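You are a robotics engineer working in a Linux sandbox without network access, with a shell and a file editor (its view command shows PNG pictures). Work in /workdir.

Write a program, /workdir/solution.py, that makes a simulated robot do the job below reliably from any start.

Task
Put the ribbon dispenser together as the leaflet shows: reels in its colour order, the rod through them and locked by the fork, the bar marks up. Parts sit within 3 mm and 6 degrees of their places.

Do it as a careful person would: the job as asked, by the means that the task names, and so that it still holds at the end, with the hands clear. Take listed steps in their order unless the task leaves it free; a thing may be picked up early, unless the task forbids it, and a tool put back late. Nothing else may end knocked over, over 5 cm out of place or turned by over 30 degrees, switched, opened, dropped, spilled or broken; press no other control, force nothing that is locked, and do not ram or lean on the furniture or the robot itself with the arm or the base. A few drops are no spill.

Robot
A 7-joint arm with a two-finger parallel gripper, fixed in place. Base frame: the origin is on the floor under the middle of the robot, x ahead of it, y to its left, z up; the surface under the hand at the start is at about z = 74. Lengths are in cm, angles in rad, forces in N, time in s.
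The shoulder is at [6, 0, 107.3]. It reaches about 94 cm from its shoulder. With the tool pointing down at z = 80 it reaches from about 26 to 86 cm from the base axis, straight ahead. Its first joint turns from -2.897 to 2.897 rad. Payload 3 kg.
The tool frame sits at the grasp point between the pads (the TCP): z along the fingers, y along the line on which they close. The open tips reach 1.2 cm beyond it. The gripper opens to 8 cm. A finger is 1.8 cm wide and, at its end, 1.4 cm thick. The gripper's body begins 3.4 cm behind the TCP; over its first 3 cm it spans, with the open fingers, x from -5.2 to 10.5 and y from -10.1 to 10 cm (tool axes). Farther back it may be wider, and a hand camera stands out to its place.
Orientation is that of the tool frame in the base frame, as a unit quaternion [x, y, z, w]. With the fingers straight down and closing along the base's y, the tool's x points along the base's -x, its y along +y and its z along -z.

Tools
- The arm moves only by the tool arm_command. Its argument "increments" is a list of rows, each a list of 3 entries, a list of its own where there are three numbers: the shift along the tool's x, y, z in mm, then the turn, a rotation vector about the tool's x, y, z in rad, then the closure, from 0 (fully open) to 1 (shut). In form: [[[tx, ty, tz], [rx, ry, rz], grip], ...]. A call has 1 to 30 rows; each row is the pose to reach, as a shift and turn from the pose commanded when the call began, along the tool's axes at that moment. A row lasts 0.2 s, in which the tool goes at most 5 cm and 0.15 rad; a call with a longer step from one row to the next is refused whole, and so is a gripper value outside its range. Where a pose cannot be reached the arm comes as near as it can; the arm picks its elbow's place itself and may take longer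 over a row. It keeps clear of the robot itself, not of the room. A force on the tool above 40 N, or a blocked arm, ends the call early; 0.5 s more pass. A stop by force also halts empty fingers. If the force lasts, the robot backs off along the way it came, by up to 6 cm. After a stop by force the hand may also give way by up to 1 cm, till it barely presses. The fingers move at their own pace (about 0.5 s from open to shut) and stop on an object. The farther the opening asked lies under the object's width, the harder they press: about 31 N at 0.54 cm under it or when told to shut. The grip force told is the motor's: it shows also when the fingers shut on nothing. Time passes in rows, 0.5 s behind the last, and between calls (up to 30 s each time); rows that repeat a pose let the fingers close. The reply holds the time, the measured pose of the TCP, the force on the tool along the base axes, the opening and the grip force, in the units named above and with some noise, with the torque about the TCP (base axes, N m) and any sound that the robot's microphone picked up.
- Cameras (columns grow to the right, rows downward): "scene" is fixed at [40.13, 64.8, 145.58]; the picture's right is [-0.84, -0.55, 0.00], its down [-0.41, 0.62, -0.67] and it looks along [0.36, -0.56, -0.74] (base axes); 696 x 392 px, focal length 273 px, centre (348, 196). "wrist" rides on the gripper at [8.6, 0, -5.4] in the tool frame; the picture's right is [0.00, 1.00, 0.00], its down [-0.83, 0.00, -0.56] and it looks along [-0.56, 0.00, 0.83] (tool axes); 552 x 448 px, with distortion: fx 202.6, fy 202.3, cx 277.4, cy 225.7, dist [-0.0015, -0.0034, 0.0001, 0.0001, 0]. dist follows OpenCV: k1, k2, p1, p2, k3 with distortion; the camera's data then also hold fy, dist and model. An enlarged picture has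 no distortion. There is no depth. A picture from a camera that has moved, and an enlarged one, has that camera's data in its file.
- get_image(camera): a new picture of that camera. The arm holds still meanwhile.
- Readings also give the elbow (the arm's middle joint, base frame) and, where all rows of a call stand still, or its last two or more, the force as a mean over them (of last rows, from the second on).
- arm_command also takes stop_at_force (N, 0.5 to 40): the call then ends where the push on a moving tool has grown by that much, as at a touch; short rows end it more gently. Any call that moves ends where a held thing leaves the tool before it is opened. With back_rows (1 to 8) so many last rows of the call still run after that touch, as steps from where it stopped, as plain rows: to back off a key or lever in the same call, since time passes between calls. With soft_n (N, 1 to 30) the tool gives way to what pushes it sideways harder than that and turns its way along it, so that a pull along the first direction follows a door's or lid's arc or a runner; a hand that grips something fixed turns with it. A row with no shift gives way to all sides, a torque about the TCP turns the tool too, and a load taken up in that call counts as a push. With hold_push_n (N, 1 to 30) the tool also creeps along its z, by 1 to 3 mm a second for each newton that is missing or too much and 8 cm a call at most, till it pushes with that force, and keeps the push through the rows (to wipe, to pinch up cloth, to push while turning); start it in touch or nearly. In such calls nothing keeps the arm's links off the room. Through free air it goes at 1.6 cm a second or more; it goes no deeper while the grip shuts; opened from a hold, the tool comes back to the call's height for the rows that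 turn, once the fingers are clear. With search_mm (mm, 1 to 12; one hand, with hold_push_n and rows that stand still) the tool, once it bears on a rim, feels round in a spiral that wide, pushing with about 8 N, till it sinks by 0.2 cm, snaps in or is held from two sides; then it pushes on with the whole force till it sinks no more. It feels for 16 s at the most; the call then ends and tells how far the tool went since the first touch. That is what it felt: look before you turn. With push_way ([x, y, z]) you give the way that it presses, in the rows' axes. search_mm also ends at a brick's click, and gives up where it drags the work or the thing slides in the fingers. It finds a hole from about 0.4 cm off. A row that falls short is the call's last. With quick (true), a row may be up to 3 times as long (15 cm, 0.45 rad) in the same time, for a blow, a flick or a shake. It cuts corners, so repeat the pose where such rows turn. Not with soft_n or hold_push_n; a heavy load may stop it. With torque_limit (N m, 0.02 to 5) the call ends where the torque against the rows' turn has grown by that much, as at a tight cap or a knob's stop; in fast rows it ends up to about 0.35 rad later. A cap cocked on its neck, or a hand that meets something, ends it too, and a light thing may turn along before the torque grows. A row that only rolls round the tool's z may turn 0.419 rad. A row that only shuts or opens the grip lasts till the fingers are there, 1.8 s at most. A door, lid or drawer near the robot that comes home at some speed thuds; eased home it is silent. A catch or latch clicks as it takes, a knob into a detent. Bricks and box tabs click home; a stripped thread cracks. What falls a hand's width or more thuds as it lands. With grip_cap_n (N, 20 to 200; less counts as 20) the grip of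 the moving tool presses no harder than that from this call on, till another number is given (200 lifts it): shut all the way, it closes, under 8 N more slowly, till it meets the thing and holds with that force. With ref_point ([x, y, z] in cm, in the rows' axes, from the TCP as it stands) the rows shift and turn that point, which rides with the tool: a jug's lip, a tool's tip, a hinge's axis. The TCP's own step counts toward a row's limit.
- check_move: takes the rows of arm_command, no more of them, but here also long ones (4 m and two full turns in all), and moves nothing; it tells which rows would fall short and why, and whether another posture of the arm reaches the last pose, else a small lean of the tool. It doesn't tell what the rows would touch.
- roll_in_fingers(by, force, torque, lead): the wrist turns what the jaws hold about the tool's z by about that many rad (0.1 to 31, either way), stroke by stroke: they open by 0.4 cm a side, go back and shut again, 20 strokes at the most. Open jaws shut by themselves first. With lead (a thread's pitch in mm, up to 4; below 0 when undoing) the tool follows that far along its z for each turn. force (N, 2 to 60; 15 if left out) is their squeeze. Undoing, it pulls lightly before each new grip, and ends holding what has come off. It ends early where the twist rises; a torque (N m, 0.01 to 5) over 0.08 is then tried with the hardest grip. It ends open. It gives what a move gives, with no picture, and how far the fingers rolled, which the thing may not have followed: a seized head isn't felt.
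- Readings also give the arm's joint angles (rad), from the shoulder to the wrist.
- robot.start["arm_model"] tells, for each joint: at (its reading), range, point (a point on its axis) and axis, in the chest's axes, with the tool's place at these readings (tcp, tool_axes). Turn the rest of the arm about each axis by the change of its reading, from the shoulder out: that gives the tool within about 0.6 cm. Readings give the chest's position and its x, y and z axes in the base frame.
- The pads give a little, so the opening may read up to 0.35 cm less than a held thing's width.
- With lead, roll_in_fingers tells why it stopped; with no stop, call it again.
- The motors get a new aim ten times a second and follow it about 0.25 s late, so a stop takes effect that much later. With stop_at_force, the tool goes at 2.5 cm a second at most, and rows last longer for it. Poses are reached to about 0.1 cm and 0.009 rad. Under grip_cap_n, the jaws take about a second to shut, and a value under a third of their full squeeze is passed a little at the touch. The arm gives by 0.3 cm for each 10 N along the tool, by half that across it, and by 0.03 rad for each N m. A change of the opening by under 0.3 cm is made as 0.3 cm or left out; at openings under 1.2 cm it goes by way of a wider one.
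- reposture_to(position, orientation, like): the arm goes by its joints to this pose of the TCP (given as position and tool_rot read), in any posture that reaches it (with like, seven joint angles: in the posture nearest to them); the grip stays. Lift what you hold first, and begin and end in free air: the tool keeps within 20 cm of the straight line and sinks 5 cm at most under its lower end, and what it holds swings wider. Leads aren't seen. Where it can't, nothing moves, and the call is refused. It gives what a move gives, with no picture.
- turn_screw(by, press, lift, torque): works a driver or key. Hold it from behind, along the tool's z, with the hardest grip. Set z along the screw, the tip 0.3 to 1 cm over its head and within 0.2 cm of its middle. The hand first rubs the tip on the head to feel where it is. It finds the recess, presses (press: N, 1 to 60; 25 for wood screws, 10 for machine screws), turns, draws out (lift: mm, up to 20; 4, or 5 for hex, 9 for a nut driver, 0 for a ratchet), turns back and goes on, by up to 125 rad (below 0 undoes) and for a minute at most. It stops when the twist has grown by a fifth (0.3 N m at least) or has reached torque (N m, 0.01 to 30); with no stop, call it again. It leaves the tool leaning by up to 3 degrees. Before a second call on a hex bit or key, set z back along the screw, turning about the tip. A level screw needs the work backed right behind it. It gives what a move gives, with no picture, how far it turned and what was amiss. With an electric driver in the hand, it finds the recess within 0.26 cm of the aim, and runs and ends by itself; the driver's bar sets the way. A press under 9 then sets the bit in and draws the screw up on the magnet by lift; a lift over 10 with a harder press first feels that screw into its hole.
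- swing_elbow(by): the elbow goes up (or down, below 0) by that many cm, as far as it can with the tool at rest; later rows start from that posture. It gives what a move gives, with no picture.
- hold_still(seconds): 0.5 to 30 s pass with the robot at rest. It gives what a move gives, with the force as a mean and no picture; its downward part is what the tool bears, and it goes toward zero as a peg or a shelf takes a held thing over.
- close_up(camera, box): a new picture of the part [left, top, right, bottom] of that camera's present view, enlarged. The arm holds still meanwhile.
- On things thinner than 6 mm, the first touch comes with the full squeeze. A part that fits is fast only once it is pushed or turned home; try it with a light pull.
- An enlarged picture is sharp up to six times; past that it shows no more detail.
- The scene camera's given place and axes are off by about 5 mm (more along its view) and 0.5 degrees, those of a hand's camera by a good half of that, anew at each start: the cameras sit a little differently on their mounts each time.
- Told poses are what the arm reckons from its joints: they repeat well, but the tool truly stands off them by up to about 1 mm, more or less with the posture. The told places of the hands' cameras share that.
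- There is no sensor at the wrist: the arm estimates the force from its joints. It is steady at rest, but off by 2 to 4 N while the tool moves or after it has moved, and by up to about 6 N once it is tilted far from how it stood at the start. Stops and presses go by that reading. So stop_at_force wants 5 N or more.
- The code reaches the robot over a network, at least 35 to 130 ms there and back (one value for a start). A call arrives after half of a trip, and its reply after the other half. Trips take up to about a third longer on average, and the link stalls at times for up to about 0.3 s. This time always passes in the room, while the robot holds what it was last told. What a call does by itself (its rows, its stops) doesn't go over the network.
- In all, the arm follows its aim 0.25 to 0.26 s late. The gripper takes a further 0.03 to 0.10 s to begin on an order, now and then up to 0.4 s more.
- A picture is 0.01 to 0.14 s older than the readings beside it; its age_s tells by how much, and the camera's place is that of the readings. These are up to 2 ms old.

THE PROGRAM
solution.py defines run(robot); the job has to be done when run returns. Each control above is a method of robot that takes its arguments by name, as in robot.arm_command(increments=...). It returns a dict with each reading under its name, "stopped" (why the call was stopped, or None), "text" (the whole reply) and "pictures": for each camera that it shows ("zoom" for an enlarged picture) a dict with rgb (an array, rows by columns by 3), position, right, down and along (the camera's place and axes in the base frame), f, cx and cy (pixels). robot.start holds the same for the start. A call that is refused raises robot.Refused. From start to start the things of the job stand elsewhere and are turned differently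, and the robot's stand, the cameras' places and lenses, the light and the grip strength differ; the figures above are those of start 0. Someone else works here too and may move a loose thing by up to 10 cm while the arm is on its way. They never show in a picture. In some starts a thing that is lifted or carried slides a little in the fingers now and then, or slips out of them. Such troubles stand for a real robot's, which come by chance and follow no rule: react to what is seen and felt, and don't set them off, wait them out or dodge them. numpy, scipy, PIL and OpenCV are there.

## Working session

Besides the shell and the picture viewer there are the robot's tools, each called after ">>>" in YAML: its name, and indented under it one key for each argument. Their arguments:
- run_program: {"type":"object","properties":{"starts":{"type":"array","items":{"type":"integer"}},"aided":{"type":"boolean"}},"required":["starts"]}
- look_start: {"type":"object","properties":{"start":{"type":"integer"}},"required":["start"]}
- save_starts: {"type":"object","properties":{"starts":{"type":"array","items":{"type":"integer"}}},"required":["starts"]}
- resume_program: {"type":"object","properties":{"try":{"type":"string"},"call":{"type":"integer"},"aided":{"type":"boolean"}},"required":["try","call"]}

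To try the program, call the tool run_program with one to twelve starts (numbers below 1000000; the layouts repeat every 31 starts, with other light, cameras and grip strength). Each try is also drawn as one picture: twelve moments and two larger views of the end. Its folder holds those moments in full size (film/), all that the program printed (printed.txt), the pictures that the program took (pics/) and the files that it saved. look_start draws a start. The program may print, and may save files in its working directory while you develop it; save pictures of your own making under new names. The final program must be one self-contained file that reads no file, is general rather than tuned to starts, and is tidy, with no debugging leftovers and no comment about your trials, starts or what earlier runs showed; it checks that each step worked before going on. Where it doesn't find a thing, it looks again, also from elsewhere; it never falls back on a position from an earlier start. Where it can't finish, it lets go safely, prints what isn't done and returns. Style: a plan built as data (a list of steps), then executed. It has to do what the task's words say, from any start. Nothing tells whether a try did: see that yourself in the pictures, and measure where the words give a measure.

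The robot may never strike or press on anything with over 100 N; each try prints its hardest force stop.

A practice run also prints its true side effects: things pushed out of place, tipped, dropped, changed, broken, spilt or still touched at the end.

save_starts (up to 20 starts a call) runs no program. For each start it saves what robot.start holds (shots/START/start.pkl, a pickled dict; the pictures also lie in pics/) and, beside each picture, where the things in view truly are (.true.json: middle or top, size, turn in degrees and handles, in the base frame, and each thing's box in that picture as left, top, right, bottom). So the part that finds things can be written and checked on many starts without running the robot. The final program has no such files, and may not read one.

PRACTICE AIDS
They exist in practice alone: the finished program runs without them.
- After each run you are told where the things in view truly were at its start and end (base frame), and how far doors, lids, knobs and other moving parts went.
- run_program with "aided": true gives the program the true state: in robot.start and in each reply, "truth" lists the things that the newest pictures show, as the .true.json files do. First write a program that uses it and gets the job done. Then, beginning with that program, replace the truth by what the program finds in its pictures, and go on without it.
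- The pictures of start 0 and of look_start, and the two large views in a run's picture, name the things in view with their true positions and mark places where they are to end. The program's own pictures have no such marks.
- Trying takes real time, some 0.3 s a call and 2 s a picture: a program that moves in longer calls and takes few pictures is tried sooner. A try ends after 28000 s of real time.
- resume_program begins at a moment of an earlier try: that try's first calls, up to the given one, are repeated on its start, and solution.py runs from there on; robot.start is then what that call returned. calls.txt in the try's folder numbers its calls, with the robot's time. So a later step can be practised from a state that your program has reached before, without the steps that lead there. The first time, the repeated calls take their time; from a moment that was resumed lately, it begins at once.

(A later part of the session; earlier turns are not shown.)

```bash
cd /workdir && cat src/50_view.py src/60_fit.py
```

```text
# --------------------------------------------------------------------------------- pictures

MOUNT = shift(8.6, 0, -5.4) @ turn("y", -34.22) @ turn("z", 90)   # the camera in the tool frame
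WOOD_RGB = np.array([197.0, 158.0, 110.0])   # pictures are balanced so that the table looks so
UNKNOWN, UNSEEN = len(COLOURS), len(COLOURS) + 1

# colour: ranges of hue, saturation and value in a balanced picture
COLOUR_RULES = (
    ("pale", (0, 360), (0, 0.21), (62, 999)),
    ("black", (0, 360), (0, 0.36), (0, 62)),
    ("slate", (192, 228), (0.085, 0.27), (48, 200)),
    ("wood", (27, 38), (0.28, 0.6), (115, 999)),
    ("walnut", (12, 29), (0.26, 0.9), (15, 135)),
    ("yellow", (38, 58), (0.5, 1), (55, 999)),
    ("yellow", (41, 60), (0.25, 1), (55, 999)),
    ("green", (72, 140), (0.22, 1), (35, 999)),
    ("blue", (210, 242), (0.28, 1), (35, 999)),
    ("purple", (255, 312), (0.24, 1), (35, 999)),
    ("red", (350, 371), (0.42, 1), (40, 999)),
    ("pink", (322, 358), (0.22, 0.57), (60, 999)),
)


def hue_saturation_value(rgb):
    return np.moveaxis(cv2.cvtColor(np.float32(rgb), cv2.COLOR_RGB2HSV), -1, 0)


def name_colours(rgb):
    """The index in COLOURS of each pixel of a balanced picture."""
    hue, saturation, value = hue_saturation_value(rgb)
    labels = np.full(hue.shape, UNKNOWN, np.uint8)
    for name, (first, last), (dull, vivid), (dark, bright) in COLOUR_RULES:
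        labels[((hue - first) % 360 <= last - first) & (saturation >= dull) & (saturation <= vivid)
               & (value >= dark) & (value <= bright)] = COLOURS.index(name)
    return labels


def table_colour(rgb):
    """The colour of the wooden table top in a picture, or None if too little of it shows."""
    pixels = cv2.blur(rgb, (3, 3))[::3, ::3]
    hue, saturation, value = hue_saturation_value(pixels)
    wood = (hue > 21) & (hue < 48) & (saturation > 0.38) & (saturation < 0.7) & (value > 70)
    if wood.mean() < 0.03:
        return None
    return np.median(pixels[wood & (value > 0.75 * np.percentile(value[wood], 85))], axis=0)


def fill_hull(image, pixels, value):
    return cv2.fillConvexPoly(image, cv2.convexHull(np.int32(np.round(pixels))), value)


class View:
    """A picture from the wrist camera, free of distortion, and where it was taken from."""

    def __init__(self, picture, camera, opening, load=()):
        self.picture, self.camera, self.opening = picture, camera, opening
        self.load = load    # the corners of what the hand holds, solid by solid, in the tool frame
        self.f, self.middle = picture["f"], np.array([picture["cx"], picture["cy"]]) - 0.5
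        axes = np.c_[picture["right"], picture["down"], picture["along"]]
        self.told = make_pose(picture["position"], Rotation.from_matrix(axes).as_matrix())
        self.rgb = np.ascontiguousarray(picture["rgb"])
        if "dist" in picture:
            lens, ideal = (np.c_[np.diag([self.f, fy, 1])[:, :2], np.r_[self.middle, 1]]
                           for fy in (picture["fy"], self.f))
            maps = cv2.initUndistortRectifyMap(lens, np.array(picture["dist"], float), None, ideal,
                                               self.rgb.shape[1::-1], cv2.CV_32F)
            self.rgb = cv2.remap(self.rgb, *maps, cv2.INTER_CUBIC, borderMode=cv2.BORDER_REPLICATE)
        self.size = np.array(self.rgb.shape[1::-1])

    @property
    def eye(self):
        return shift(*-self.camera.offset) @ self.told @ self.camera.error

    @property
    def tool(self):
        return shift(*-self.camera.offset) @ self.told @ inverse(MOUNT)

    def project(self, points):
        """The pixels of some points, and their depths."""
        local = moved(inverse(self.eye), points)
        depth = np.maximum(local[..., 2], 0.5)
        return self.middle + self.f * local[..., :2] / depth[..., None], depth

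    def cover(self, mask, corners, value):
        """Paints what a convex solid covers of the picture, as far as it lies ahead."""
        depths = moved(inverse(self.eye), corners)[:, 2] - 1
        ahead, behind = corners[depths > 0, None], corners[depths <= 0]
        parts = depths[depths > 0, None] / (depths[depths > 0, None] - depths[depths <= 0])
        cut = (ahead + parts[..., None] * (behind - ahead)).reshape(-1, 3)
        if len(ahead):
            fill_hull(mask, self.project(np.vstack([ahead[:, 0], cut]))[0], value)

    def ground(self, height):
        """Where each pixel's ray meets a level plane."""
        pixels = np.dstack(np.meshgrid(*map(np.arange, self.size)))
        rays = np.insert((pixels - self.middle) / self.f, 2, 1, axis=2) @ self.eye[:3, :3].T
        return self.eye[:3, 3] + rays * (height - self.eye[2, 3]) / rays[..., 2:].clip(None, -0.01)

    def at(self, image, pixels, outside):
        column, row = np.moveaxis(np.round(pixels).astype(int), -1, 0)
        inside = (column >= 0) & (row >= 0) & (column < self.size[0]) & (row < self.size[1])
        return np.where(inside, image[row * inside, column * inside], outside)

    @cached_property
    def open_pixels(self):
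        """Where neither the hand nor its load is in the picture."""
        mask = np.ones(self.rgb.shape[:2], np.uint8)
        hand = [solid.corners for solid in (*finger_solids(self.opening), BODY)]
        for corners in (*hand, *self.load):
            self.cover(mask, moved(self.tool, corners), 0)
        reach = 2 * int(self.f * self.camera.doubt / 9) + 1
        return cv2.erode(mask, np.ones((reach, reach), np.uint8)) > 0

    @cached_property
    def labels(self):
        wood, cast = table_colour(self.rgb), self.camera.wood
        brightness = 1.0 if wood is None else wood[:2].sum() / cast[:2].sum()
        balanced = cv2.GaussianBlur(np.float32(self.rgb), (0, 0), 0.6) * WOOD_RGB / cast / brightness
        return np.where(self.open_pixels, name_colours(balanced), UNSEEN).astype(np.uint8)

    @cached_property
    def tones(self):
        return cv2.GaussianBlur(np.sqrt(np.float32(self.rgb) / 255), (0, 0), 0.7)

    def with_load(self):
        """The same picture, with what the hand holds left in it."""
        return View(self.picture, self.camera, self.opening)

    def colours_at(self, points):
        return self.at(self.labels, self.project(points)[0], UNSEEN)


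class Camera:
    """The wrist camera, and what has been learnt of its mount and its colours."""

    def __init__(self, robot, arm):
        self.robot, self.arm = robot, arm
        self.error = np.eye(4)       # its true pose in its told one
        self.offset = np.zeros(3)    # how far its told place is from the one the tool's gives
        self.doubt = 0.5
        picture = robot.start["pictures"]["wrist"]
        wood = table_colour(picture["rgb"])
        self.wood = WOOD_RGB if wood is None else wood
        self.offsets = []
        self.first = self._view(picture)

    def _view(self, picture):
        world = self.arm.world
        solids = world.held.shape.solids if world.held else ()
        view = View(picture, self, self.arm.opening,
                    [moved(world.grip, solid.corners) for solid in solids])
        self.offsets.append(view.told[:3, 3] - (self.arm.pose @ MOUNT)[:3, 3])
        return view

    def take(self):
        return self._view(self.robot.get_image(camera="wrist")["pictures"]["wrist"])

    def enlarge(self, points):
        """An enlarged picture of the part of the view that holds these points."""
        lens, eye = self.first, self.arm.pose @ MOUNT @ self.error
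        local = moved(inverse(eye), points)
        pixels = lens.middle + lens.f * local[:, :2] / np.maximum(local[:, 2:], 0.5)
        low, high = (corner.clip(0, lens.size) for corner in (pixels.min(0), pixels.max(0)))
        size = lens.size * np.clip(np.max((high - low + 14) / lens.size), 1 / 6, 0.9)
        corner = ((low + high - size) / 2).clip(0, lens.size - size)
        frame = [int(value) for value in (*corner, *(corner + size))]
        return self._view(self.robot.close_up(camera="wrist", box=frame)["pictures"]["zoom"])


class TableMap:
    """The table's plane seen from above: where wood shows in some picture, and where not."""
    CELL = 0.5

    def __init__(self, views, height):
        axis = np.arange(-110, 130, self.CELL)
        self.points = np.dstack([*np.meshgrid(axis, axis), np.full((len(axis),) * 2, height)])
        self.colours = np.array([view.colours_at(self.points) for view in views])
        self.seen = (self.colours != UNSEEN).any(0)
        wood = ndimage.binary_opening(self.shows("wood"), iterations=2)
        patches, count = ndimage.label(wood)
        if count == 0:
            raise Trouble("the table is not to be seen")
        self.wood = patches == 1 + np.argmax(np.bincount(patches.ravel())[1:])
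        self.top = fill_hull(np.zeros(wood.shape, np.uint8), np.argwhere(self.wood)[:, ::-1], 1) > 0

    def shows(self, colour):
        return (self.colours == COLOURS.index(colour)).any(0)

    def patches(self, points):
        """The outlines of the broad patches that some of the map's points form."""
        cells = np.round((points[:, :2] - self.points[0, 0, :2]) / self.CELL).astype(int)
        mask = np.zeros(self.seen.shape, np.uint8)
        mask[cells[:, 1], cells[:, 0]] = 1
        mask = cv2.morphologyEx(mask, cv2.MORPH_CLOSE, np.ones((3, 3), np.uint8))
        mask = cv2.morphologyEx(mask, cv2.MORPH_OPEN,
                                cv2.getStructuringElement(cv2.MORPH_ELLIPSE, (17, 17)))
        contours = cv2.findContours(mask, cv2.RETR_EXTERNAL, cv2.CHAIN_APPROX_SIMPLE)[0]
        return [self.points[0, 0, :2] + self.CELL * cv2.boxPoints(cv2.minAreaRect(contour))
                for contour in contours]

    def rectangle(self):
        """The table's frame (x away from the robot) and the top's two corners in it."""
        beyond = ndimage.binary_dilation(self.seen & ~self.top, iterations=2)
        rim = self.points[self.wood & beyond & ndimage.binary_dilation(self.seen & ~self.wood)]

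        def straightness(yaw):
            along = moved(turn("z", -yaw), rim)[:, :2].T
            counts = [np.histogram(side, np.arange(-200, 200, 0.25))[0] for side in along]
            return sum(ndimage.gaussian_filter1d(1.0 * count, 1.5).max() for count in counts)

        yaw = max(np.arange(0, 90, 0.2), key=straightness)
        frames = [turn("z", yaw + quarter) for quarter in (0, 90, 180, 270)]
        cells = self.points[self.wood]
        frame = max(frames, key=lambda each: moved(inverse(each), cells)[:, 0].min())
        return (frame, *np.percentile(moved(inverse(frame), cells)[:, :2], (0.1, 99.9), axis=0))


# ---------------------------------------------------------------------------------- fitting

def agreement_table():
    """How much each colour seen (column) speaks for each colour expected (row)."""
    index = COLOURS.index
    table = np.full((len(COLOURS), len(COLOURS) + 2), -0.5, np.float32)
    table[:, UNKNOWN], table[index("slate")], table[index("ink")] = -0.1, 0.0, 1.0
    table[:, index("wood")], table[:, UNSEEN] = -1.0, 0.0
    np.fill_diagonal(table, 1.0)
    for expected, seen, worth in [("walnut", "black", 0.3), ("slate", "black", 0.3),
                                  ("ink", "pale", -2.0)]:
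        table[index(expected), index(seen)] = worth
    return table


AGREEMENT = agreement_table()
LEVEL = np.array([3, 3, 0.004, 1e-4, 1e-4, 0.3])   # how far a pose may be off: cm, then rad
LOOSE = np.array([1, 1, 1, 0.3, 0.3, 0.3])
IN_HAND = np.array([0.4, 0.08, 0.4, 0.02, 0.15, 0.02])   # along the tool's axes


@dataclass
class Support:
    """How much of what should show of a thing does show: lengths of edge, or areas."""
    met: float
    due: float

    @property
    def share(self):
        return self.met / max(self.due, 1e-6)


def eye_of(view, pose):
    return moved(inverse(pose), view.eye[:3, 3])


def in_sight(points, view, things):
    """Which points are in the picture and hidden by none of the things."""
    sight = view.at(view.open_pixels, view.project(points)[0], False)
    for thing in things:
        if sight.any():
            local = moved(inverse(thing.pose), points[sight])
            sight[sight] = ~thing.shape.hides(local, eye_of(view, thing.pose))
    return sight


def colour_match(thing, views, others):
    """How much of the thing's visible faces has its colours."""
    points, normals, colours, area = thing.shape.skin
    good = total = 0.0
    for view in views:
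        facing = np.sum(unit(eye_of(view, thing.pose) - points) * normals, 1).clip(0) * area
        placed = moved(thing.pose, points)
        facing *= in_sight(placed, view, [thing, *others])
        pixels = view.project(placed)[0]
        worth = np.max([AGREEMENT[colours, view.at(view.labels, pixels + slip, UNSEEN)]
                        for slip in ((0, 0), (1, 0), (-1, 0), (0, 1), (0, -1))], axis=0)
        good, total = good + facing @ (worth > 0), total + facing @ (worth != 0)
    return Support(good, total)


def unexplained(view, world, skip=()):
    """A picture's colours, without those that the room and the known things account for."""
    labels = view.labels.copy()
    pale = labels == COLOURS.index("pale")
    labels[pale & ~world.on_table(view.ground(world.table_top), 0.3)] = UNSEEN
    for thing in world.placed(skip):
        cover = np.zeros(labels.shape, np.uint8)
        for solid in thing.shape.solids:
            if solid.colour:
                view.cover(cover, moved(thing.pose, solid.corners), 1)
        own = (AGREEMENT[thing.shape.colours] == 1).any(0)[labels]
        labels[(cv2.dilate(cover, np.ones((3, 3), np.uint8)) > 0) & own] = UNSEEN
    return labels


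class Search:
    """Finds poses at which a thing would give the colours that some pictures show."""

    def __init__(self, thing, views, world):
        self.kind, self.views, self.world = thing.kind, views, world
        self.random = np.random.default_rng(0)
        points, normals, colours, area = thing.shape.skin
        self.points, self.normals, self.area = points[::2], normals[::2], 2 * area
        self.colours, self.layers = np.unique(colours[::2], return_inverse=True)
        self.labels = [unexplained(view, world, (thing,)) for view in views]

    def spots(self, count=3):
        """The likeliest places on the table, by the thing's telling colour."""
        axis = np.arange(-100.0, 101.0)
        grid = np.dstack([*np.meshgrid(axis, axis), np.full((201, 201), self.world.table_top + 2)])
        shows = sum(view.at(labels, view.project(grid)[0], UNSEEN) == COLOURS.index(self.kind.tell)
                    for view, labels in zip(self.views, self.labels))
        size = 4.0 if self.kind.level else 1.2
        allowed = self.world.on_table(grid, -1) & (np.hypot(grid[..., 0], grid[..., 1]) < 96)
        heat = ndimage.gaussian_filter(shows * allowed * 1.0, size)
        peaks = (heat == ndimage.maximum_filter(heat, int(2 * size + 3))) & (heat > 0.03)
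        return grid[peaks][np.argsort(-heat[peaks])[:count]]

    def guesses(self, spot, count=1500):
        """Poses in which the thing could rest near a spot."""
        kind, random = self.kind, self.random
        poses = np.array(kind.rests)[random.integers(len(kind.rests), size=count)]
        yaws = Rotation.from_euler("z", random.uniform(0, 2 * np.pi, (count, 1)))
        poses[:, :3, :3] = yaws.as_matrix() @ poses[:, :3, :3]
        places = spot + random.normal(size=(count, 3)) * (2.0 if kind.level else 0.8)
        poses[:, :2, 3] = (places - poses[:, :3, :3] @ kind.anchor)[:, :2]
        poses[:, 2, 3] += self.world.table_top
        if not kind.level:
            poses[:, 2, 3] += random.choice((0, 0, 0, 0.6, 0.6, 1.4, 2, 3.2, 5.4), count)
        return poses

    def best(self, guesses):
        """The best score and its pose, bred from the best of some guesses."""
        kind, guesses = self.kind, np.array(guesses)
        rotations = guesses[:, :3, :3]
        anchors = guesses[:, :3, 3] + rotations @ kind.anchor
        tilting = 0.0 if kind.level else 1.0
        spread = np.r_[1, 1, tilting, np.array([tilting, tilting, 1]) / kind.shape.radius]
        coarse, fine = (self._maps(blur, anchors.mean(0)) for blur in (0.5, 0.12))
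        brood = 1
        for maps, kept, size in [(coarse, 40, 0.7), (coarse, 30, 0.5), (coarse, 20, 0.4),
                                 (fine, 12, 0.3), (fine, 8, 0.2), (fine, 4, 0.12), (fine, 2, 0.07),
                                 (fine, 1, 0.0)]:
            scores = self._scores(rotations, anchors - rotations @ kind.anchor, maps).reshape(-1, brood)
            winners = (scores.argmax(1) + brood * np.arange(len(scores)))[np.argsort(-scores.max(1))]
            brood = 25
            parents = np.repeat(winners[:kept], brood)
            steps = self.random.normal(size=(len(parents), 6)) * spread * size
            steps[::brood] = 0
            rotations = Rotation.from_rotvec(steps[:, 3:]).as_matrix() @ rotations[parents]
            anchors = anchors[parents] + steps[:, :3]
            corners = (kind.shape.corners - kind.anchor) @ rotations.transpose(0, 2, 1)
            anchors[:, 2] += tilting * (self.world.depth(corners + anchors[:, None]).max(1) - 0.25).clip(0)
        return scores.max(), make_pose(anchors[0] - rotations[0] @ kind.anchor, rotations[0])

    def _maps(self, blur, place):
        maps = []
        for view, labels in zip(self.views, self.labels):
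            width = blur * view.f / np.linalg.norm(view.eye[:3, 3] - place)
            maps.append(np.array([cv2.GaussianBlur(AGREEMENT[colour][labels], (0, 0), width)
                                  for colour in self.colours]))
        return maps

    def _scores(self, rotations, positions, maps):
        scores = np.zeros(len(positions))
        points = np.float32(self.points @ rotations.transpose(0, 2, 1) + positions[:, None])
        for view, layers in zip(self.views, maps):
            toward = np.einsum("nij,ni->nj", rotations, unit(view.eye[:3, 3] - positions))
            facing = (toward @ self.normals.T).clip(0)
            column, row = np.moveaxis(np.int32(view.project(points)[0] + 0.5), -1, 0)
            inside = (column >= 0) & (row >= 0) & (column < view.size[0]) & (row < view.size[1])
            scores += np.sum(facing * inside * layers[self.layers, row * inside, column * inside], 1)
        return scores * self.area


@dataclass
class Edges:
    """Points of a model's edges, each with the edges in the picture that lie across from it."""
    points: np.ndarray      # in the base frame
    ways: np.ndarray        # the direction in which a shift of the point shows
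    offsets: np.ndarray     # how far that way the picture's edges lie, in cm
    strengths: np.ndarray
    blur: np.ndarray        # how exactly they can be told, in cm
    weights: np.ndarray

    @classmethod
    def seen(cls, thing, view, others, reach):
        points, tangents, first, second, weights = thing.shape.outline
        rays = unit(eye_of(view, thing.pose) - points)
        one, two, bend = (np.sum(a * b, 1) for a, b in ((first, rays), (second, rays), (first, second)))
        keep = np.where((bend > 0.85) & (bend < 0.9999), one * two < 0, np.maximum(one, two) > 0.12)
        points, tangents = moved(thing.pose, points), tangents @ thing.pose[:3, :3].T
        keep[keep] = in_sight(points[keep], view, [thing, *others])
        points, tangents, weights = points[keep], tangents[keep], weights[keep]
        pixels, depths = view.project(points)
        along = unit(view.project(points + 0.01 * tangents)[0] - pixels)
        across = along[:, ::-1] * (-1, 1)
        slant = -np.sum(across * (pixels - view.middle), 1, keepdims=True) / view.f
        ways = np.c_[across, slant] @ view.eye[:3, :3].T
        scale = view.f / depths * np.linalg.norm(ways, axis=1)
        weights = weights * np.linalg.norm(np.cross(tangents, unit(points - view.eye[:3, 3])), axis=1)
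        places, strengths = cls._crossings(view, pixels, along, across, reach * scale + 2)
        return cls(points, unit(ways), places / scale[:, None], strengths,
                   np.hypot(0.7 / scale, 0.015), weights * thing.shape.grain)

    @staticmethod
    def _crossings(view, pixels, along, across, reach):
        """The five strongest steps in colour along a short line through each pixel."""
        if len(pixels) == 0:
            return np.zeros((0, 5)), np.zeros((0, 5))
        widest = min(int(reach.max()) + 5, 70)
        places = np.arange(-widest, widest + 1.0)
        lines = pixels[:, None] + places[:, None] * across[:, None]
        profile = sum(cv2.remap(view.tones, np.float32(lines + side * along[:, None]), None,
                                cv2.INTER_LINEAR, borderMode=cv2.BORDER_REPLICATE)
                      for side in (-3, -1.5, 0, 1.5, 3)) / 5
        slope = np.linalg.norm(profile[:, 2:] - profile[:, :-2], axis=2)
        left, middle, right = slope[:, :-2], slope[:, 1:-1], slope[:, 2:]
        places = places[2:-2] + 0.5 * (left - right) / np.minimum(left - 2 * middle + right, -1e-6)
        peaks = (middle > left) & (middle >= right) & (np.abs(places) < reach[:, None])
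        peaks &= view.at(view.open_pixels, lines[:, 2:-2], False)
        strengths = peaks * middle ** 2 / (middle ** 2 + 0.035 ** 2)
        best = np.argsort(-strengths, axis=1)[:, :5]
        return np.take_along_axis(places * peaks, best, 1), np.take_along_axis(strengths, best, 1)

    @classmethod
    def joined(cls, parts):
        return cls(*(np.concatenate(column) for column in zip(*(vars(p).values() for p in parts))))

    def slopes(self, pivot):
        """How the points' offsets change with a shift of the thing, and a turn about a pivot."""
        return np.c_[self.ways, np.cross(self.points - pivot, self.ways)]

    def settle(self, slopes, steps, prior, expected, widths):
        """Improves some trial steps side by side; gives the best, and how its edges are met."""
        for width in widths:
            blur = np.hypot(self.blur, width)
            misses = self.offsets - (steps @ slopes.T)[..., None]
            pulls = self.strengths * np.exp(-0.5 * (misses / blur[:, None]) ** 2)
            met = pulls.sum(2)
            aims = np.sum(pulls * self.offsets, 2) / np.maximum(met, 1e-9)
            trust = met / (met + 0.15) * self.weights / blur ** 2
            normal = (trust[..., None] * slopes).transpose(0, 2, 1) @ slopes + prior
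            steps = np.linalg.solve(normal, ((trust * aims) @ slopes + prior @ expected)[..., None])
            steps = steps[..., 0]
        worth = pulls.max(2) @ self.weights
        strain = np.sum((steps - expected) @ prior * (steps - expected), 1)
        best = np.argmax(worth - 0.5 * strain)
        return steps[best], Support(worth[best], self.weights.sum())


def align(thing, views, others, spread, reach=0.5, axes=np.eye(3)):
    """Moves a thing's model onto its edges in the pictures; tells how they are met.

    Its pose is taken to be off by about spread, a shift and a turn along these axes."""
    frame = np.kron(np.eye(2), axes)
    prior = frame @ np.diag(1 / np.square(spread)) @ frame.T
    start = thing.pose @ shift(*thing.shape.centre)
    scatter = np.minimum(spread, np.repeat([reach / 2, reach / 2 / thing.shape.radius], 3))
    trials = np.random.default_rng(0).normal(size=(40, 6)) * scatter @ frame.T
    for steps, far, widths in [(np.r_[np.zeros((1, 6)), trials], reach, (0.3, 0.2, 0.12, 0.08, 0.05, 0)),
                               (np.zeros((1, 6)), reach / 2, (0.06, 0.03, 0, 0)),
                               (np.zeros((1, 6)), reach / 3, (0, 0, 0))]:
        edges = Edges.joined([Edges.seen(thing, view, others, far) for view in views])
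        expected = step_between(thing.pose @ shift(*thing.shape.centre), start)
        step, met = edges.settle(edges.slopes(thing.centre), steps, prior, expected,
                                   np.multiply(widths, reach))
        thing.pose = nudged(thing.pose, step, thing.centre)
    return met


def support(thing, views, others):
    """How well a thing's edges are met as it stands."""
    edges = Edges.joined([Edges.seen(thing, view, others, 0.2) for view in views])
    misses = edges.offsets / np.hypot(edges.blur, 0.03)[:, None]
    return Support((edges.strengths * np.exp(-0.5 * misses ** 2)).max(1) @ edges.weights,
                   edges.weights.sum())


def calibrate(camera, thing, views):
    """Finds how the camera sits on its mount, from pictures of a level thing from all sides."""
    spread = np.r_[3, 3, 0.02, 1e-4, 1e-4, 0.3, 0.1, 0.1, 0.1, 0.002, 0.002, 0.002]
    start = thing.pose
    for reach in (1.0, 0.6, 0.3, 0.15, 0.1):
        parts = [Edges.seen(thing, view, [], reach) for view in views]
        edges = Edges.joined(parts)
        own = [-part.slopes(view.eye[:3, 3]) @ np.kron(np.eye(2), view.eye[:3, :3])
               for part, view in zip(parts, views)]
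        steps = np.random.default_rng(0).normal(size=(30, 12)) * spread.clip(0, 0.1) * reach * 2
        steps[:, 5] /= thing.shape.radius
        expected = np.r_[step_between(thing.pose, start), -step_between(SAME, camera.error)]
        step, met = edges.settle(np.c_[edges.slopes(thing.centre), np.vstack(own)], steps,
                                   np.diag(spread ** -2.0), expected,
                                   reach * np.array([0.3, 0.2, 0.15, 0.1, 0.05, 0, 0]))
        thing.pose = nudged(thing.pose, step[:6], thing.centre)
        camera.error = camera.error @ nudged(SAME, step[6:])
    return met
```

```bash
cd /workdir && cat src/70_look.py src/90_work.py
```

```text
# ---------------------------------------------------------------------------------- looking

GLIMPSED, SEEN, PLAIN = 0.04, 0.17, 0.4   # how well a thing fits: from afar, near by, past doubt


class Lookout:
    """Takes the camera where it is needed, and keeps the world up to date with what it sees."""

    def __init__(self, world, arm, camera):
        self.world, self.arm, self.camera = world, arm, camera
        self.overviews = [camera.first]
        self.rounds = 0

    def stand_off(self, target, distance, yaw, aim=20.0, tilt=0.0, unlike=()):
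        """Puts the camera at a distance from a point, looking along about this yaw.

        The point then lies aim degrees from the tool's axis, and is seen from another side
        than in the views that it is to be unlike."""
        def stray(choice):
            return abs(choice[0]) + 1.5 * choice[1] + 2 * choice[2] + 6 * choice[3]

        choices = itertools.product(range(-160, 181, 20), (0, 15), (0, 15, 30), (0, 6, 12))
        for veer, slant, lean, back in sorted(choices, key=stray):
            sight = turn("y", -min(aim + slant, 45))[:3, 2] * (distance + back)
            tool = tool_down(target, yaw + veer, tilt + lean) @ shift(*(-sight - MOUNT[:3, 3]))
            ray = unit(target - (tool @ MOUNT)[:3, 3])
            if all(ray @ unit(target - view.eye[:3, 3]) < 0.9 for view in unlike) \
                    and self.arm.hand_room(tool) > 1.5:
                joints = self.arm.posture(tool)
                if joints is not None:
                    return self.arm.travel(tool, joints)
        raise Trouble("there is no place to look from")

    # The table as a whole

    def overview(self):
        """Looks over as much of the table as the arm can reach, each time from other places."""
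        world = self.world
        distance, reach, turned = [(38, 62, 0), (32, 66, 12), (34, 50, 6)][self.rounds % 3]
        targets = [moved(turn("z", bearing), (reach, 0, world.table_top))
                   for bearing in np.arange(-180, 180, 24) + turned]
        views = [] if self.rounds else self.overviews
        while True:
            if not self.rounds:
                self.map_table()
            targets.sort(key=lambda point: (not world.on_table(point, 8),
                                            np.linalg.norm(point - self.arm.pose[:3, 3])))
            if not world.on_table(targets[0], 8):
                break
            target = targets.pop(0)
            with suppress(Trouble):
                self.stand_off(target, distance, heading(target), aim=25)
                views.append(self.camera.take())
        self.overviews, self.rounds = views, self.rounds + 1

    def map_table(self):
        """Sets the table, and the walls at its right end and its back."""
        world = self.world
        frame, (front, right), (back, left) = TableMap(self.overviews, world.table_top).rectangle()
        frame = raised(frame, world.table_top)
        world.add(Thing("table", Shape([box((front, back), (right, left), (-4, 0))]), frame))
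        walls = [box((-60, back), (right - 30, right - 0.7), (-74, 150)),
                 box((back, back + 30), (right, left + 60), (-74, 150))]
        world.add(Thing("walls", Shape(walls), frame, berth=0.3))
        world.hub = moved(frame, (45, max(0, right + 45), 0))

    def map_clutter(self):
        """Takes whatever else stands on the table for a tall block."""
        world = self.world
        world.things.pop("clutter", None)
        table = TableMap(self.overviews, world.table_top)
        points = table.points[table.seen & ~table.shows("wood") & world.on_table(table.points, 1)]
        strange = np.any([view.at(unexplained(view, world), view.project(points)[0], UNSEEN) != UNSEEN
                          for view in self.overviews], axis=0)
        for thing in world.known():
            strange &= thing.gap(points + 0.3 * Z) > 1
        blocks = [prism(2, (0, 23), outline, "ink") for outline in table.patches(points[strange])]
        if blocks:
            world.add(Thing("clutter", Shape(blocks), shift(z=world.table_top)))

    def take_stock(self, things):
        """Finds these things in the overviews, the large ones first."""
        for thing in things:
            thing.pose = None
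        large = [thing for thing in things if thing.kind.level]
        for thing in large:
            self.locate(thing, self.overviews, GLIMPSED)
        if large:
            self.map_clutter()
        for thing in things:
            if thing not in large:
                self.locate(thing, self.overviews, GLIMPSED)

    def calibrate(self):
        """Learns how the camera sits, from slanted pictures of the dispenser."""
        dispenser, views = self.world["dispenser"], []
        self.find(dispenser)
        for yaw, tilt, aim in [(-90, 25, 15), (0, -20, 42), (90, 25, 15), (180, -20, 42)]:
            self.stand_off(dispenser.centre, 21, heading(dispenser.centre) + yaw, aim, tilt)
            views.append(self.camera.enlarge(moved(dispenser.pose, dispenser.shape.corners)))
        self.camera.offset = np.mean(self.camera.offsets, axis=0)
        if calibrate(self.camera, dispenser, views).share < 0.35:
            self.camera.error = SAME
            raise Trouble("the pictures of the dispenser don't agree")
        self.camera.doubt = 0.12
        self.world.table_top = dispenser.pose[2, 3]
        self.map_table()

    def read_order(self):
        """The colours of the reels in the leaflet's view from above, from the fork's end on."""
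        leaflet = self.world["leaflet"]
        for yaw in (0, -25, 25):
            while leaflet.pose is None:
                self.find(leaflet)
            drawing = moved(leaflet.pose @ PLAN_VIEW, rectangle(18, 14, 0))
            self.stand_off(drawing.mean(0), 34, heading(leaflet.pose[:3, 1]) + yaw, aim=35, tilt=15)
            views = [self.camera.take(), self.camera.enlarge(drawing)]
            if self.fit(leaflet, views, 1.0) > SEEN:
                bands = [stations(np.array([x, -1.5, 0]), np.array([x, 1.5, 0]), 0.2)
                         for x in REEL_PLACES]
                seen = [views[1].colours_at(moved(leaflet.pose @ PLAN_VIEW, band)) for band in bands]
                order = [colour for band in seen for colour in RIBBONS
                         if np.mean(band == COLOURS.index(colour)) > 0.6]
                if len(set(order)) == len(REEL_PLACES):
                    return order
        raise Trouble("the leaflet can't be read")

    # Single things

    def fit(self, thing, views, reach=0.6, looseness=1.0):
        """Aligns a thing, or its twin if that fits better; tells how well, from 0 to 1."""
        kind, others, start, trials = thing.kind, self.world.known(thing), thing.pose, []
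        spread = LEVEL if kind.level else looseness * LOOSE
        for twin in (SAME, *kind.twins):
            thing.pose = start @ twin
            align(thing, views, others, spread, reach)
            trials.append((align(thing, views, others, spread, 0.7 * reach), thing.pose))
        edges, thing.pose = max(trials, key=lambda trial: trial[0].met - 0.3 * trial[0].due)
        return self.quality(thing, views, edges)

    def quality(self, thing, views, edges):
        colours = colour_match(thing, views, self.world.known(thing))
        sunk = 0 if thing.kind.level else self.world.sunk(thing)
        return (colours.due > 2) * edges.share * colours.share ** 3 / (1 + (sunk / 0.7) ** 4)

    def locate(self, thing, views, least=SEEN):
        """Searches some pictures for a thing; its pose is None if they don't show it."""
        best = 0.0, None
        for pose, looseness, likelihood in self._candidates(thing, views):
            if likelihood > best[0]:
                thing.pose = pose
                quality = self.fit(thing, views, 0.8, looseness)
                if quality > (SEEN if likelihood > 1 else least) and likelihood * quality > best[0]:
                    best = likelihood * quality, thing.pose
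            if best[0] > PLAIN:
                break
        thing.pose = best[1]
        return thing.pose is not None

    def _candidates(self, thing, views):
        """Poses that a thing may have, each with how loosely it is known and how likely it is."""
        world, board, last = self.world, self.world["board"], thing.pose
        if last is not None:
            yield last, 0.3, 1.0
        elif thing.kind is DIVIDER and board.pose is not None:
            for rank, slot in enumerate(board.pose @ slot for slot in BOARD_SLOTS):
                if all(other.gap(slot[None, :3, 3]) > 0.8 for other in world.known(thing, board)):
                    yield slot, 0.03, 100 * 0.4 ** rank
        search = Search(thing, views, world)
        if thing.kind is LEAFLET:
            table = world["table"]
            (front, right, _), (back, left, _) = table.shape.low, table.shape.high
            guesses = [[table.pose @ shift(x, y, 0) @ turn("z", -90)
                        for x in np.arange(front + 20, back - 10, 1.5)
                        for y in np.arange(right + 15, left - 15, 2.0)]]
        else:
            guesses = map(search.guesses, search.spots())
        found = sorted(map(search.best, guesses), key=lambda result: -result[0])
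        found = [(score, pose) for score, pose in found if score > 0 and all(
            np.linalg.norm(moved(pose, thing.shape.centre) - place) > 2 for place in thing.not_at)]
        yield from ((pose, 0.3, 0.95 * (score / found[0][0]) ** 2) for score, pose in found)

    def close_views(self, thing):
        """Two pictures from near a thing, from two sides."""
        centre, views = thing.centre, []
        sides = [heading(centre) + side for side in (-45, 45)]
        facing = heading(-self.arm.pose[:3, 0])
        for yaw in sorted(sides, key=lambda side: abs((side - facing + 180) % 360 - 180)):
            self.stand_off(centre, min(14 + 0.8 * thing.shape.radius, 30), yaw, 25, unlike=views)
            views.append(self.camera.take())
        return views

    def review(self, views, near):
        """Checks the loose things near another one against new pictures, and corrects them."""
        for thing in self.world.known(near):
            if thing.host is None and thing.gap(near.centre[None])[0] < 14:
                others = self.world.known(thing)
                colours = colour_match(thing, views, others)
                if colours.due > 0.15 * len(views) * thing.shape.radius ** 2 and colours.share < 0.5:
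                    self.locate(thing, views)
                elif colours.share > 0.5:
                    align(thing, views, others, 0.2 * (LEVEL if thing.kind.level else LOOSE), 0.4)

    def find(self, thing):
        """Gets a thing's exact pose from close by; searches for it if it is not where it was."""
        world = self.world
        for _ in range(8):
            if thing.pose is None:
                self.overview()
                self.take_stock([each for each in world.things.values()
                                 if each.kind and each.host is None and each is not world.held
                                 and (each.kind.tell == thing.kind.tell or self._is_gone(each))])
                continue
            centre, views = thing.centre, self.close_views(thing)
            if not self.locate(thing, views):
                thing.not_at.append(centre)
            elif np.linalg.norm(thing.centre - centre) < 3:
                thing.not_at.clear()
                self.review(views, thing)
                return views
        thing.not_at.clear()
        raise Trouble(f"the {thing.name} is not to be found")

    def confirm(self, thing, views):
        """Looks closely from where the hand is, to see that a thing is still as views show it."""
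        others, start = self.world.known(thing), thing.pose
        view = self.camera.enlarge(moved(thing.pose, 1.15 * thing.shape.corners))
        align(thing, [view, *views], others, 0.15 * (LEVEL if thing.kind.level else LOOSE), 0.4)
        if self.quality(thing, [view], support(thing, [view], others)) < SEEN:
            thing.pose = start
            raise Trouble(f"the {thing.name} is no longer where it was")

    def check_grip(self, view, looseness=1.0):
        """Corrects the held thing's pose in the hand by a picture."""
        thing, tool, views = self.world.held, view.tool, [view.with_load()]
        thing.pose = tool @ self.world.grip
        edges = align(thing, views, [], looseness * IN_HAND, 0.8 * looseness, tool[:3, :3])
        if self.quality(thing, views, edges) < SEEN:
            raise Trouble(f"the {thing.name} doesn't lie in the hand as it should")
        self.world.grip = inverse(tool) @ thing.pose

    def check_dispenser(self, view, looseness=1.0):
        """Corrects the dispenser's pose by a picture, and finds it anew if it has been moved."""
        dispenser = self.world["dispenser"]
        others, start = self.world.known(dispenser), dispenser.pose
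        edges = align(dispenser, [view], others, 0.07 * looseness * LEVEL, 0.6 * looseness)
        if self.quality(dispenser, [view], edges) < SEEN:
            dispenser.pose = start
            self.find(dispenser)
            raise Trouble("the dispenser is no longer where it was")

    def _is_gone(self, thing):
        if thing.pose is None:
            return True
        colours = colour_match(thing, self.overviews, self.world.known(thing))
        return colours.due > 2 and colours.share < (0.85 if thing.kind.level else 0.55)


# ---------------------------------------------------------------------------------- working

class Fitter:
    """Does the steps of the plan.

    A step returns True once it has seen that its aim is met; till then it does one thing
    toward it at each call."""

    def __init__(self, robot):
        self.world = World()
        self.arm = Arm(robot, self.world)
        self.camera = Camera(robot, self.arm)
        self.lookout = Lookout(self.world, self.arm, self.camera)
        self.planner = Planner(self.world, self.arm)
        self.seats = {}
        self.grip = None     # how the held thing was taken
        self.pressed = []    # the parts that have been pressed already

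    @property
    def threaded(self):
        """The names of the parts that the rod goes through."""
        return list(self.seats)[:list(self.seats).index("rod")] if self.world["rod"].host else []

    def survey(self):
        things = [thing for thing in self.world.things.values() if thing.kind]
        self.lookout.overview()
        self.lookout.take_stock([thing for thing in things if thing.kind.level])
        self.lookout.calibrate()
        self.lookout.take_stock([thing for thing in things if thing.kind is not DISPENSER])
        return True

    def read_leaflet(self):
        self.seats = build_seats(self.lookout.read_order())
        return True

    def make_room(self):
        """Turns the dispenser if the rod or the hand could not get to it as it stands."""
        arm, dispenser = self.arm, self.world["dispenser"]
        if self.planner.has_room(self.seats):
            return True
        views = self.lookout.find(dispenser)
        (hover, hold, *path), joints = self.planner.to_swivel(self.seats)
        arm.open(4)
        arm.travel(hover, joints)
        self.lookout.confirm(dispenser, views)
        if arm.feel(hold):
            arm.open(0)
            arm.follow([raised(pose, 0.2) for pose in along_path([hold, *path], 0.8)] + path[-1:])
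            arm.open(4)
            dispenser.pose = arm.pose @ inverse(hold) @ dispenser.pose
        arm.line(raised(arm.pose, HOVER))
        self.lookout.find(dispenser)
        return False

    def install(self, name):
        """Brings a part to its seat."""
        world, planner = self.world, self.planner
        thing, seat = world[name], self.seats[name]
        if world.held:
            self._carry_on(thing, seat)
            return False
        views, out, aside, angle = self._inspect(thing, seat)
        guided = -0.3 < out < max(seat.releases) + 1.5 and aside < 0.7 and angle < 4.5
        if guided and out > (0.25 if thing in self.pressed else 0.15):
            self._press(thing, seat)
        elif guided and aside < 0.22:
            thing.ride_on(world["dispenser"])
            return True
        elif guided and thing.kind in REELS.values():
            self._centre(thing, seat, views)
        elif name in self.threaded:
            raise Trouble(f"the {name} is out of its place, and the rod holds it")
        elif move := planner.to_seat(thing, seat):
            self._take(thing, views, *move[:2])
            self._insert(seat, move[2])
        elif move := planner.to_table(thing):
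            self._take(thing, views, *move[:2])
            self._set_down(move[2])
        else:
            self._slide(thing, views)
        return False

    def finish(self):
        """Lets go of what the hand holds, and takes the hand away."""
        world = self.world
        if world.held:
            self._carry_on(world.held)
        self.arm.open(8)
        self.lookout.stand_off(world.hub, 40, heading(world.hub))
        return True

    # Ways of handling a part

    def _inspect(self, thing, seat):
        """Finds a part; gives the pictures, and by how much it misses its seat."""
        dispenser = self.world["dispenser"]
        if dispenser.pose is None:
            self.lookout.find(dispenser)
        thing.ride_on(None)
        return self.lookout.find(thing), *seat.misses(thing, dispenser.pose)

    def _take(self, thing, views, grip, stance, lift=HOVER):
        arm, world, planned = self.arm, self.world, thing.pose
        arm.open(stance.opening)
        arm.travel(stance.path[0], stance.joints)
        self.lookout.confirm(thing, views)
        wanted = thing.pose @ inverse(planned) @ stance.tool
        tool = raised(wanted, max(0, stance.tool[2, 3] + 0.08 - stance.room - wanted[2, 3]))
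        hover = shift(*(HOVER * stance.out)) @ tool
        arrived = arm.line(hover) and arm.feel(tool)
        if arrived:
            arm.open(0)
        if not arrived or abs(arm.opening + 0.05 - grip.width) > 0.33:
            self._withdraw(stance)
            raise Trouble(f"the fingers didn't close on the {thing.name}")
        world.held, self.grip = thing, grip
        world.grip = inverse(tool) @ wanted @ inverse(grip.tool)
        if lift and not arm.feel(raised(tool, lift), 15, care=(lift, lift)):
            arm.feel(tool)
            self._withdraw(stance)
            raise Trouble(f"the {thing.name} is caught")

    def _withdraw(self, stance):
        if self.world.held:
            self.world.release(self.arm.pose)
        self.arm.open(stance.opening)
        self.arm.line(shift(*(HOVER * stance.out)) @ self.arm.pose, speed=8)

    def _carry_on(self, thing, seat=None):
        """Goes on with a thing that is in the hand already: to its seat, or else to the table."""
        grip = Grip(inverse(self.world.grip), self.grip.width, 0, False)
        stance = seat and self.grip.seats and self.planner.onward(thing, grip, seat)
        self.grip = grip
        if stance:
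            return self._insert(seat, stance)
        stance = self.planner.onward(thing, grip)
        if stance is None:
            raise Trouble(f"there is no way to set the {thing.name} down")
        return self._set_down(stance)

    def _set_down(self, stance):
        arm = self.arm
        arm.travel(stance.path[0], stance.joints)
        arm.feel(raised(stance.tool, -1.0), 5, care=(0, 1.5))
        self._withdraw(stance)

    def _insert(self, seat, stance):
        arm, world, dispenser = self.arm, self.world, self.world["dispenser"]
        thing = world.held
        _, over, outside, inside = (inverse(dispenser.pose) @ pose @ inverse(self.grip.tool)
                                    for pose in stance.path)
        release = (inside[:3, 3] - seat.pose[:3, 3]) @ seat.way

        def tool(pose, wiggles=0):
            return dispenser.pose @ nudged(pose @ inverse(world.grip), wiggles * seat.wiggle)

        arm.travel(stance.path[0], stance.joints)
        view = self.camera.take()
        self.lookout.check_grip(view)
        self.lookout.check_dispenser(view)
        slid, turned = apart(inverse(world.grip), self.grip.tool)
        if slid > 0.4 or turned > 8:
            raise Trouble(f"the {thing.name} has slid in the fingers")
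        arm.line(tool(over), tool(outside), speed=10)
        view = self.camera.enlarge(np.vstack([moved(dispenser.pose @ pose, thing.shape.corners)
                                              for pose in (outside, seat.pose)]))
        self.lookout.check_grip(view, 0.6)
        if seat.way[2]:
            self.lookout.check_dispenser(view, 0.4)
        beyond = 0.2 * (release == 0)
        rim = seat.entry - release + beyond
        for wiggles in (0, 1, -1, 2, -2):
            arm.line(tool(outside, wiggles), speed=8)
            arm.feel(tool(shift(*(-beyond * seat.way)) @ inside, wiggles), care=(rim - 1.8, rim))
            thing.pose = arm.pose @ world.grip
            if seat.misses(thing, dispenser.pose)[0] < release + 0.35:
                self._withdraw(stance)
                thing.pose = dispenser.pose @ inside
                return
            arm.line(tool(outside, wiggles), speed=8)
        arm.line(tool(over), speed=8)
        raise Trouble(f"the {thing.name} doesn't go in")

    def _centre(self, thing, seat, views):
        """Moves a reel along the trough to the middle of its cradle."""
        arm, frame = self.arm, self.world["dispenser"].pose
        move = self.planner.to_seat(thing, seat)
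        if move is None:
            raise Trouble(f"there is no way to get at the {thing.name}")
        grip, stance, _ = move
        self._take(thing, views, grip, stance, lift=0)
        offset = ((frame @ seat.pose)[:3, 3] - thing.centre) @ frame[:3, 0]
        arm.feel(raised(shift(*(offset * frame[:3, 0])) @ arm.pose, 0.08), 12)
        self._withdraw(stance)

    def _press(self, thing, seat):
        arm, dispenser = self.arm, self.world["dispenser"]
        (hover, start, home), joints = self.planner.to_press(thing, seat)
        force = 25 if thing in self.pressed else 8
        self.pressed.append(thing)
        arm.travel(hover, joints)
        arm.open(0)
        self.lookout.check_dispenser(self.camera.take())
        beyond = shift(*(-0.04 * force * dispenser.pose[:3, :3] @ seat.way)) @ home
        if arm.feel(start):
            arm.feel(beyond, force, care=(0, 1.5))
            thing.pose = shift(*(arm.pose - home)[:3, 3]) @ dispenser.pose @ seat.pose
        arm.line(start, hover, speed=8)
        arm.open(8)

    def _slide(self, thing, views):
        """Draws a thing along under the fingertips."""
        arm = self.arm
        (hover, start, end), joints = self.planner.to_slide(thing)
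        arm.open(0)
        arm.travel(hover, joints)
        self.lookout.confirm(thing, views)
        if not arm.feel(raised(start, -0.5), 5, care=(0, 1.2)):
            first, slide = arm.pose, (end - start)[:3, 3]
            way = list(along_path([first, shift(*slide) @ first], 0.6))
            arm.follow(way[:1] * 2 + way, hold_push_n=5, push_way=(-first[2, :3]).tolist())
            thing.pose = shift(*(arm.pose - first)[:2, 3]) @ thing.pose
        arm.line(raised(arm.pose, HOVER), speed=8)
        arm.open(8)


TRIES = 14   # how often a step is called before it is given up


def execute(steps):
    """Does the steps in turn; gives those that are left undone."""
    for number, (words, step, *arguments) in enumerate(steps):
        for _ in range(TRIES):
            try:
                if step(*arguments):
                    break
            except Trouble as trouble:
                print(f"{words}: {trouble}")
        else:
            return steps[number:]
    return []


def run(robot):
    fitter = Fitter(robot)
    undone = execute([("look over the table", fitter.survey),
                      ("read the leaflet", fitter.read_leaflet)])
    if undone:
        undone.append(("put the dispenser together",))
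    else:
        reels = [name for name in fitter.seats if name.endswith("reel")]
        undone = execute([("make room round the dispenser", fitter.make_room),
                          *((f"fit the {name}", fitter.install, name) for name in fitter.seats),
                          *((f"centre the {name}", fitter.install, name) for name in reels)])
    undone += execute([("take the hand away", fitter.finish)])
    print("Not done: " + "; ".join(step[0] for step in undone) if undone else "Done.")
```

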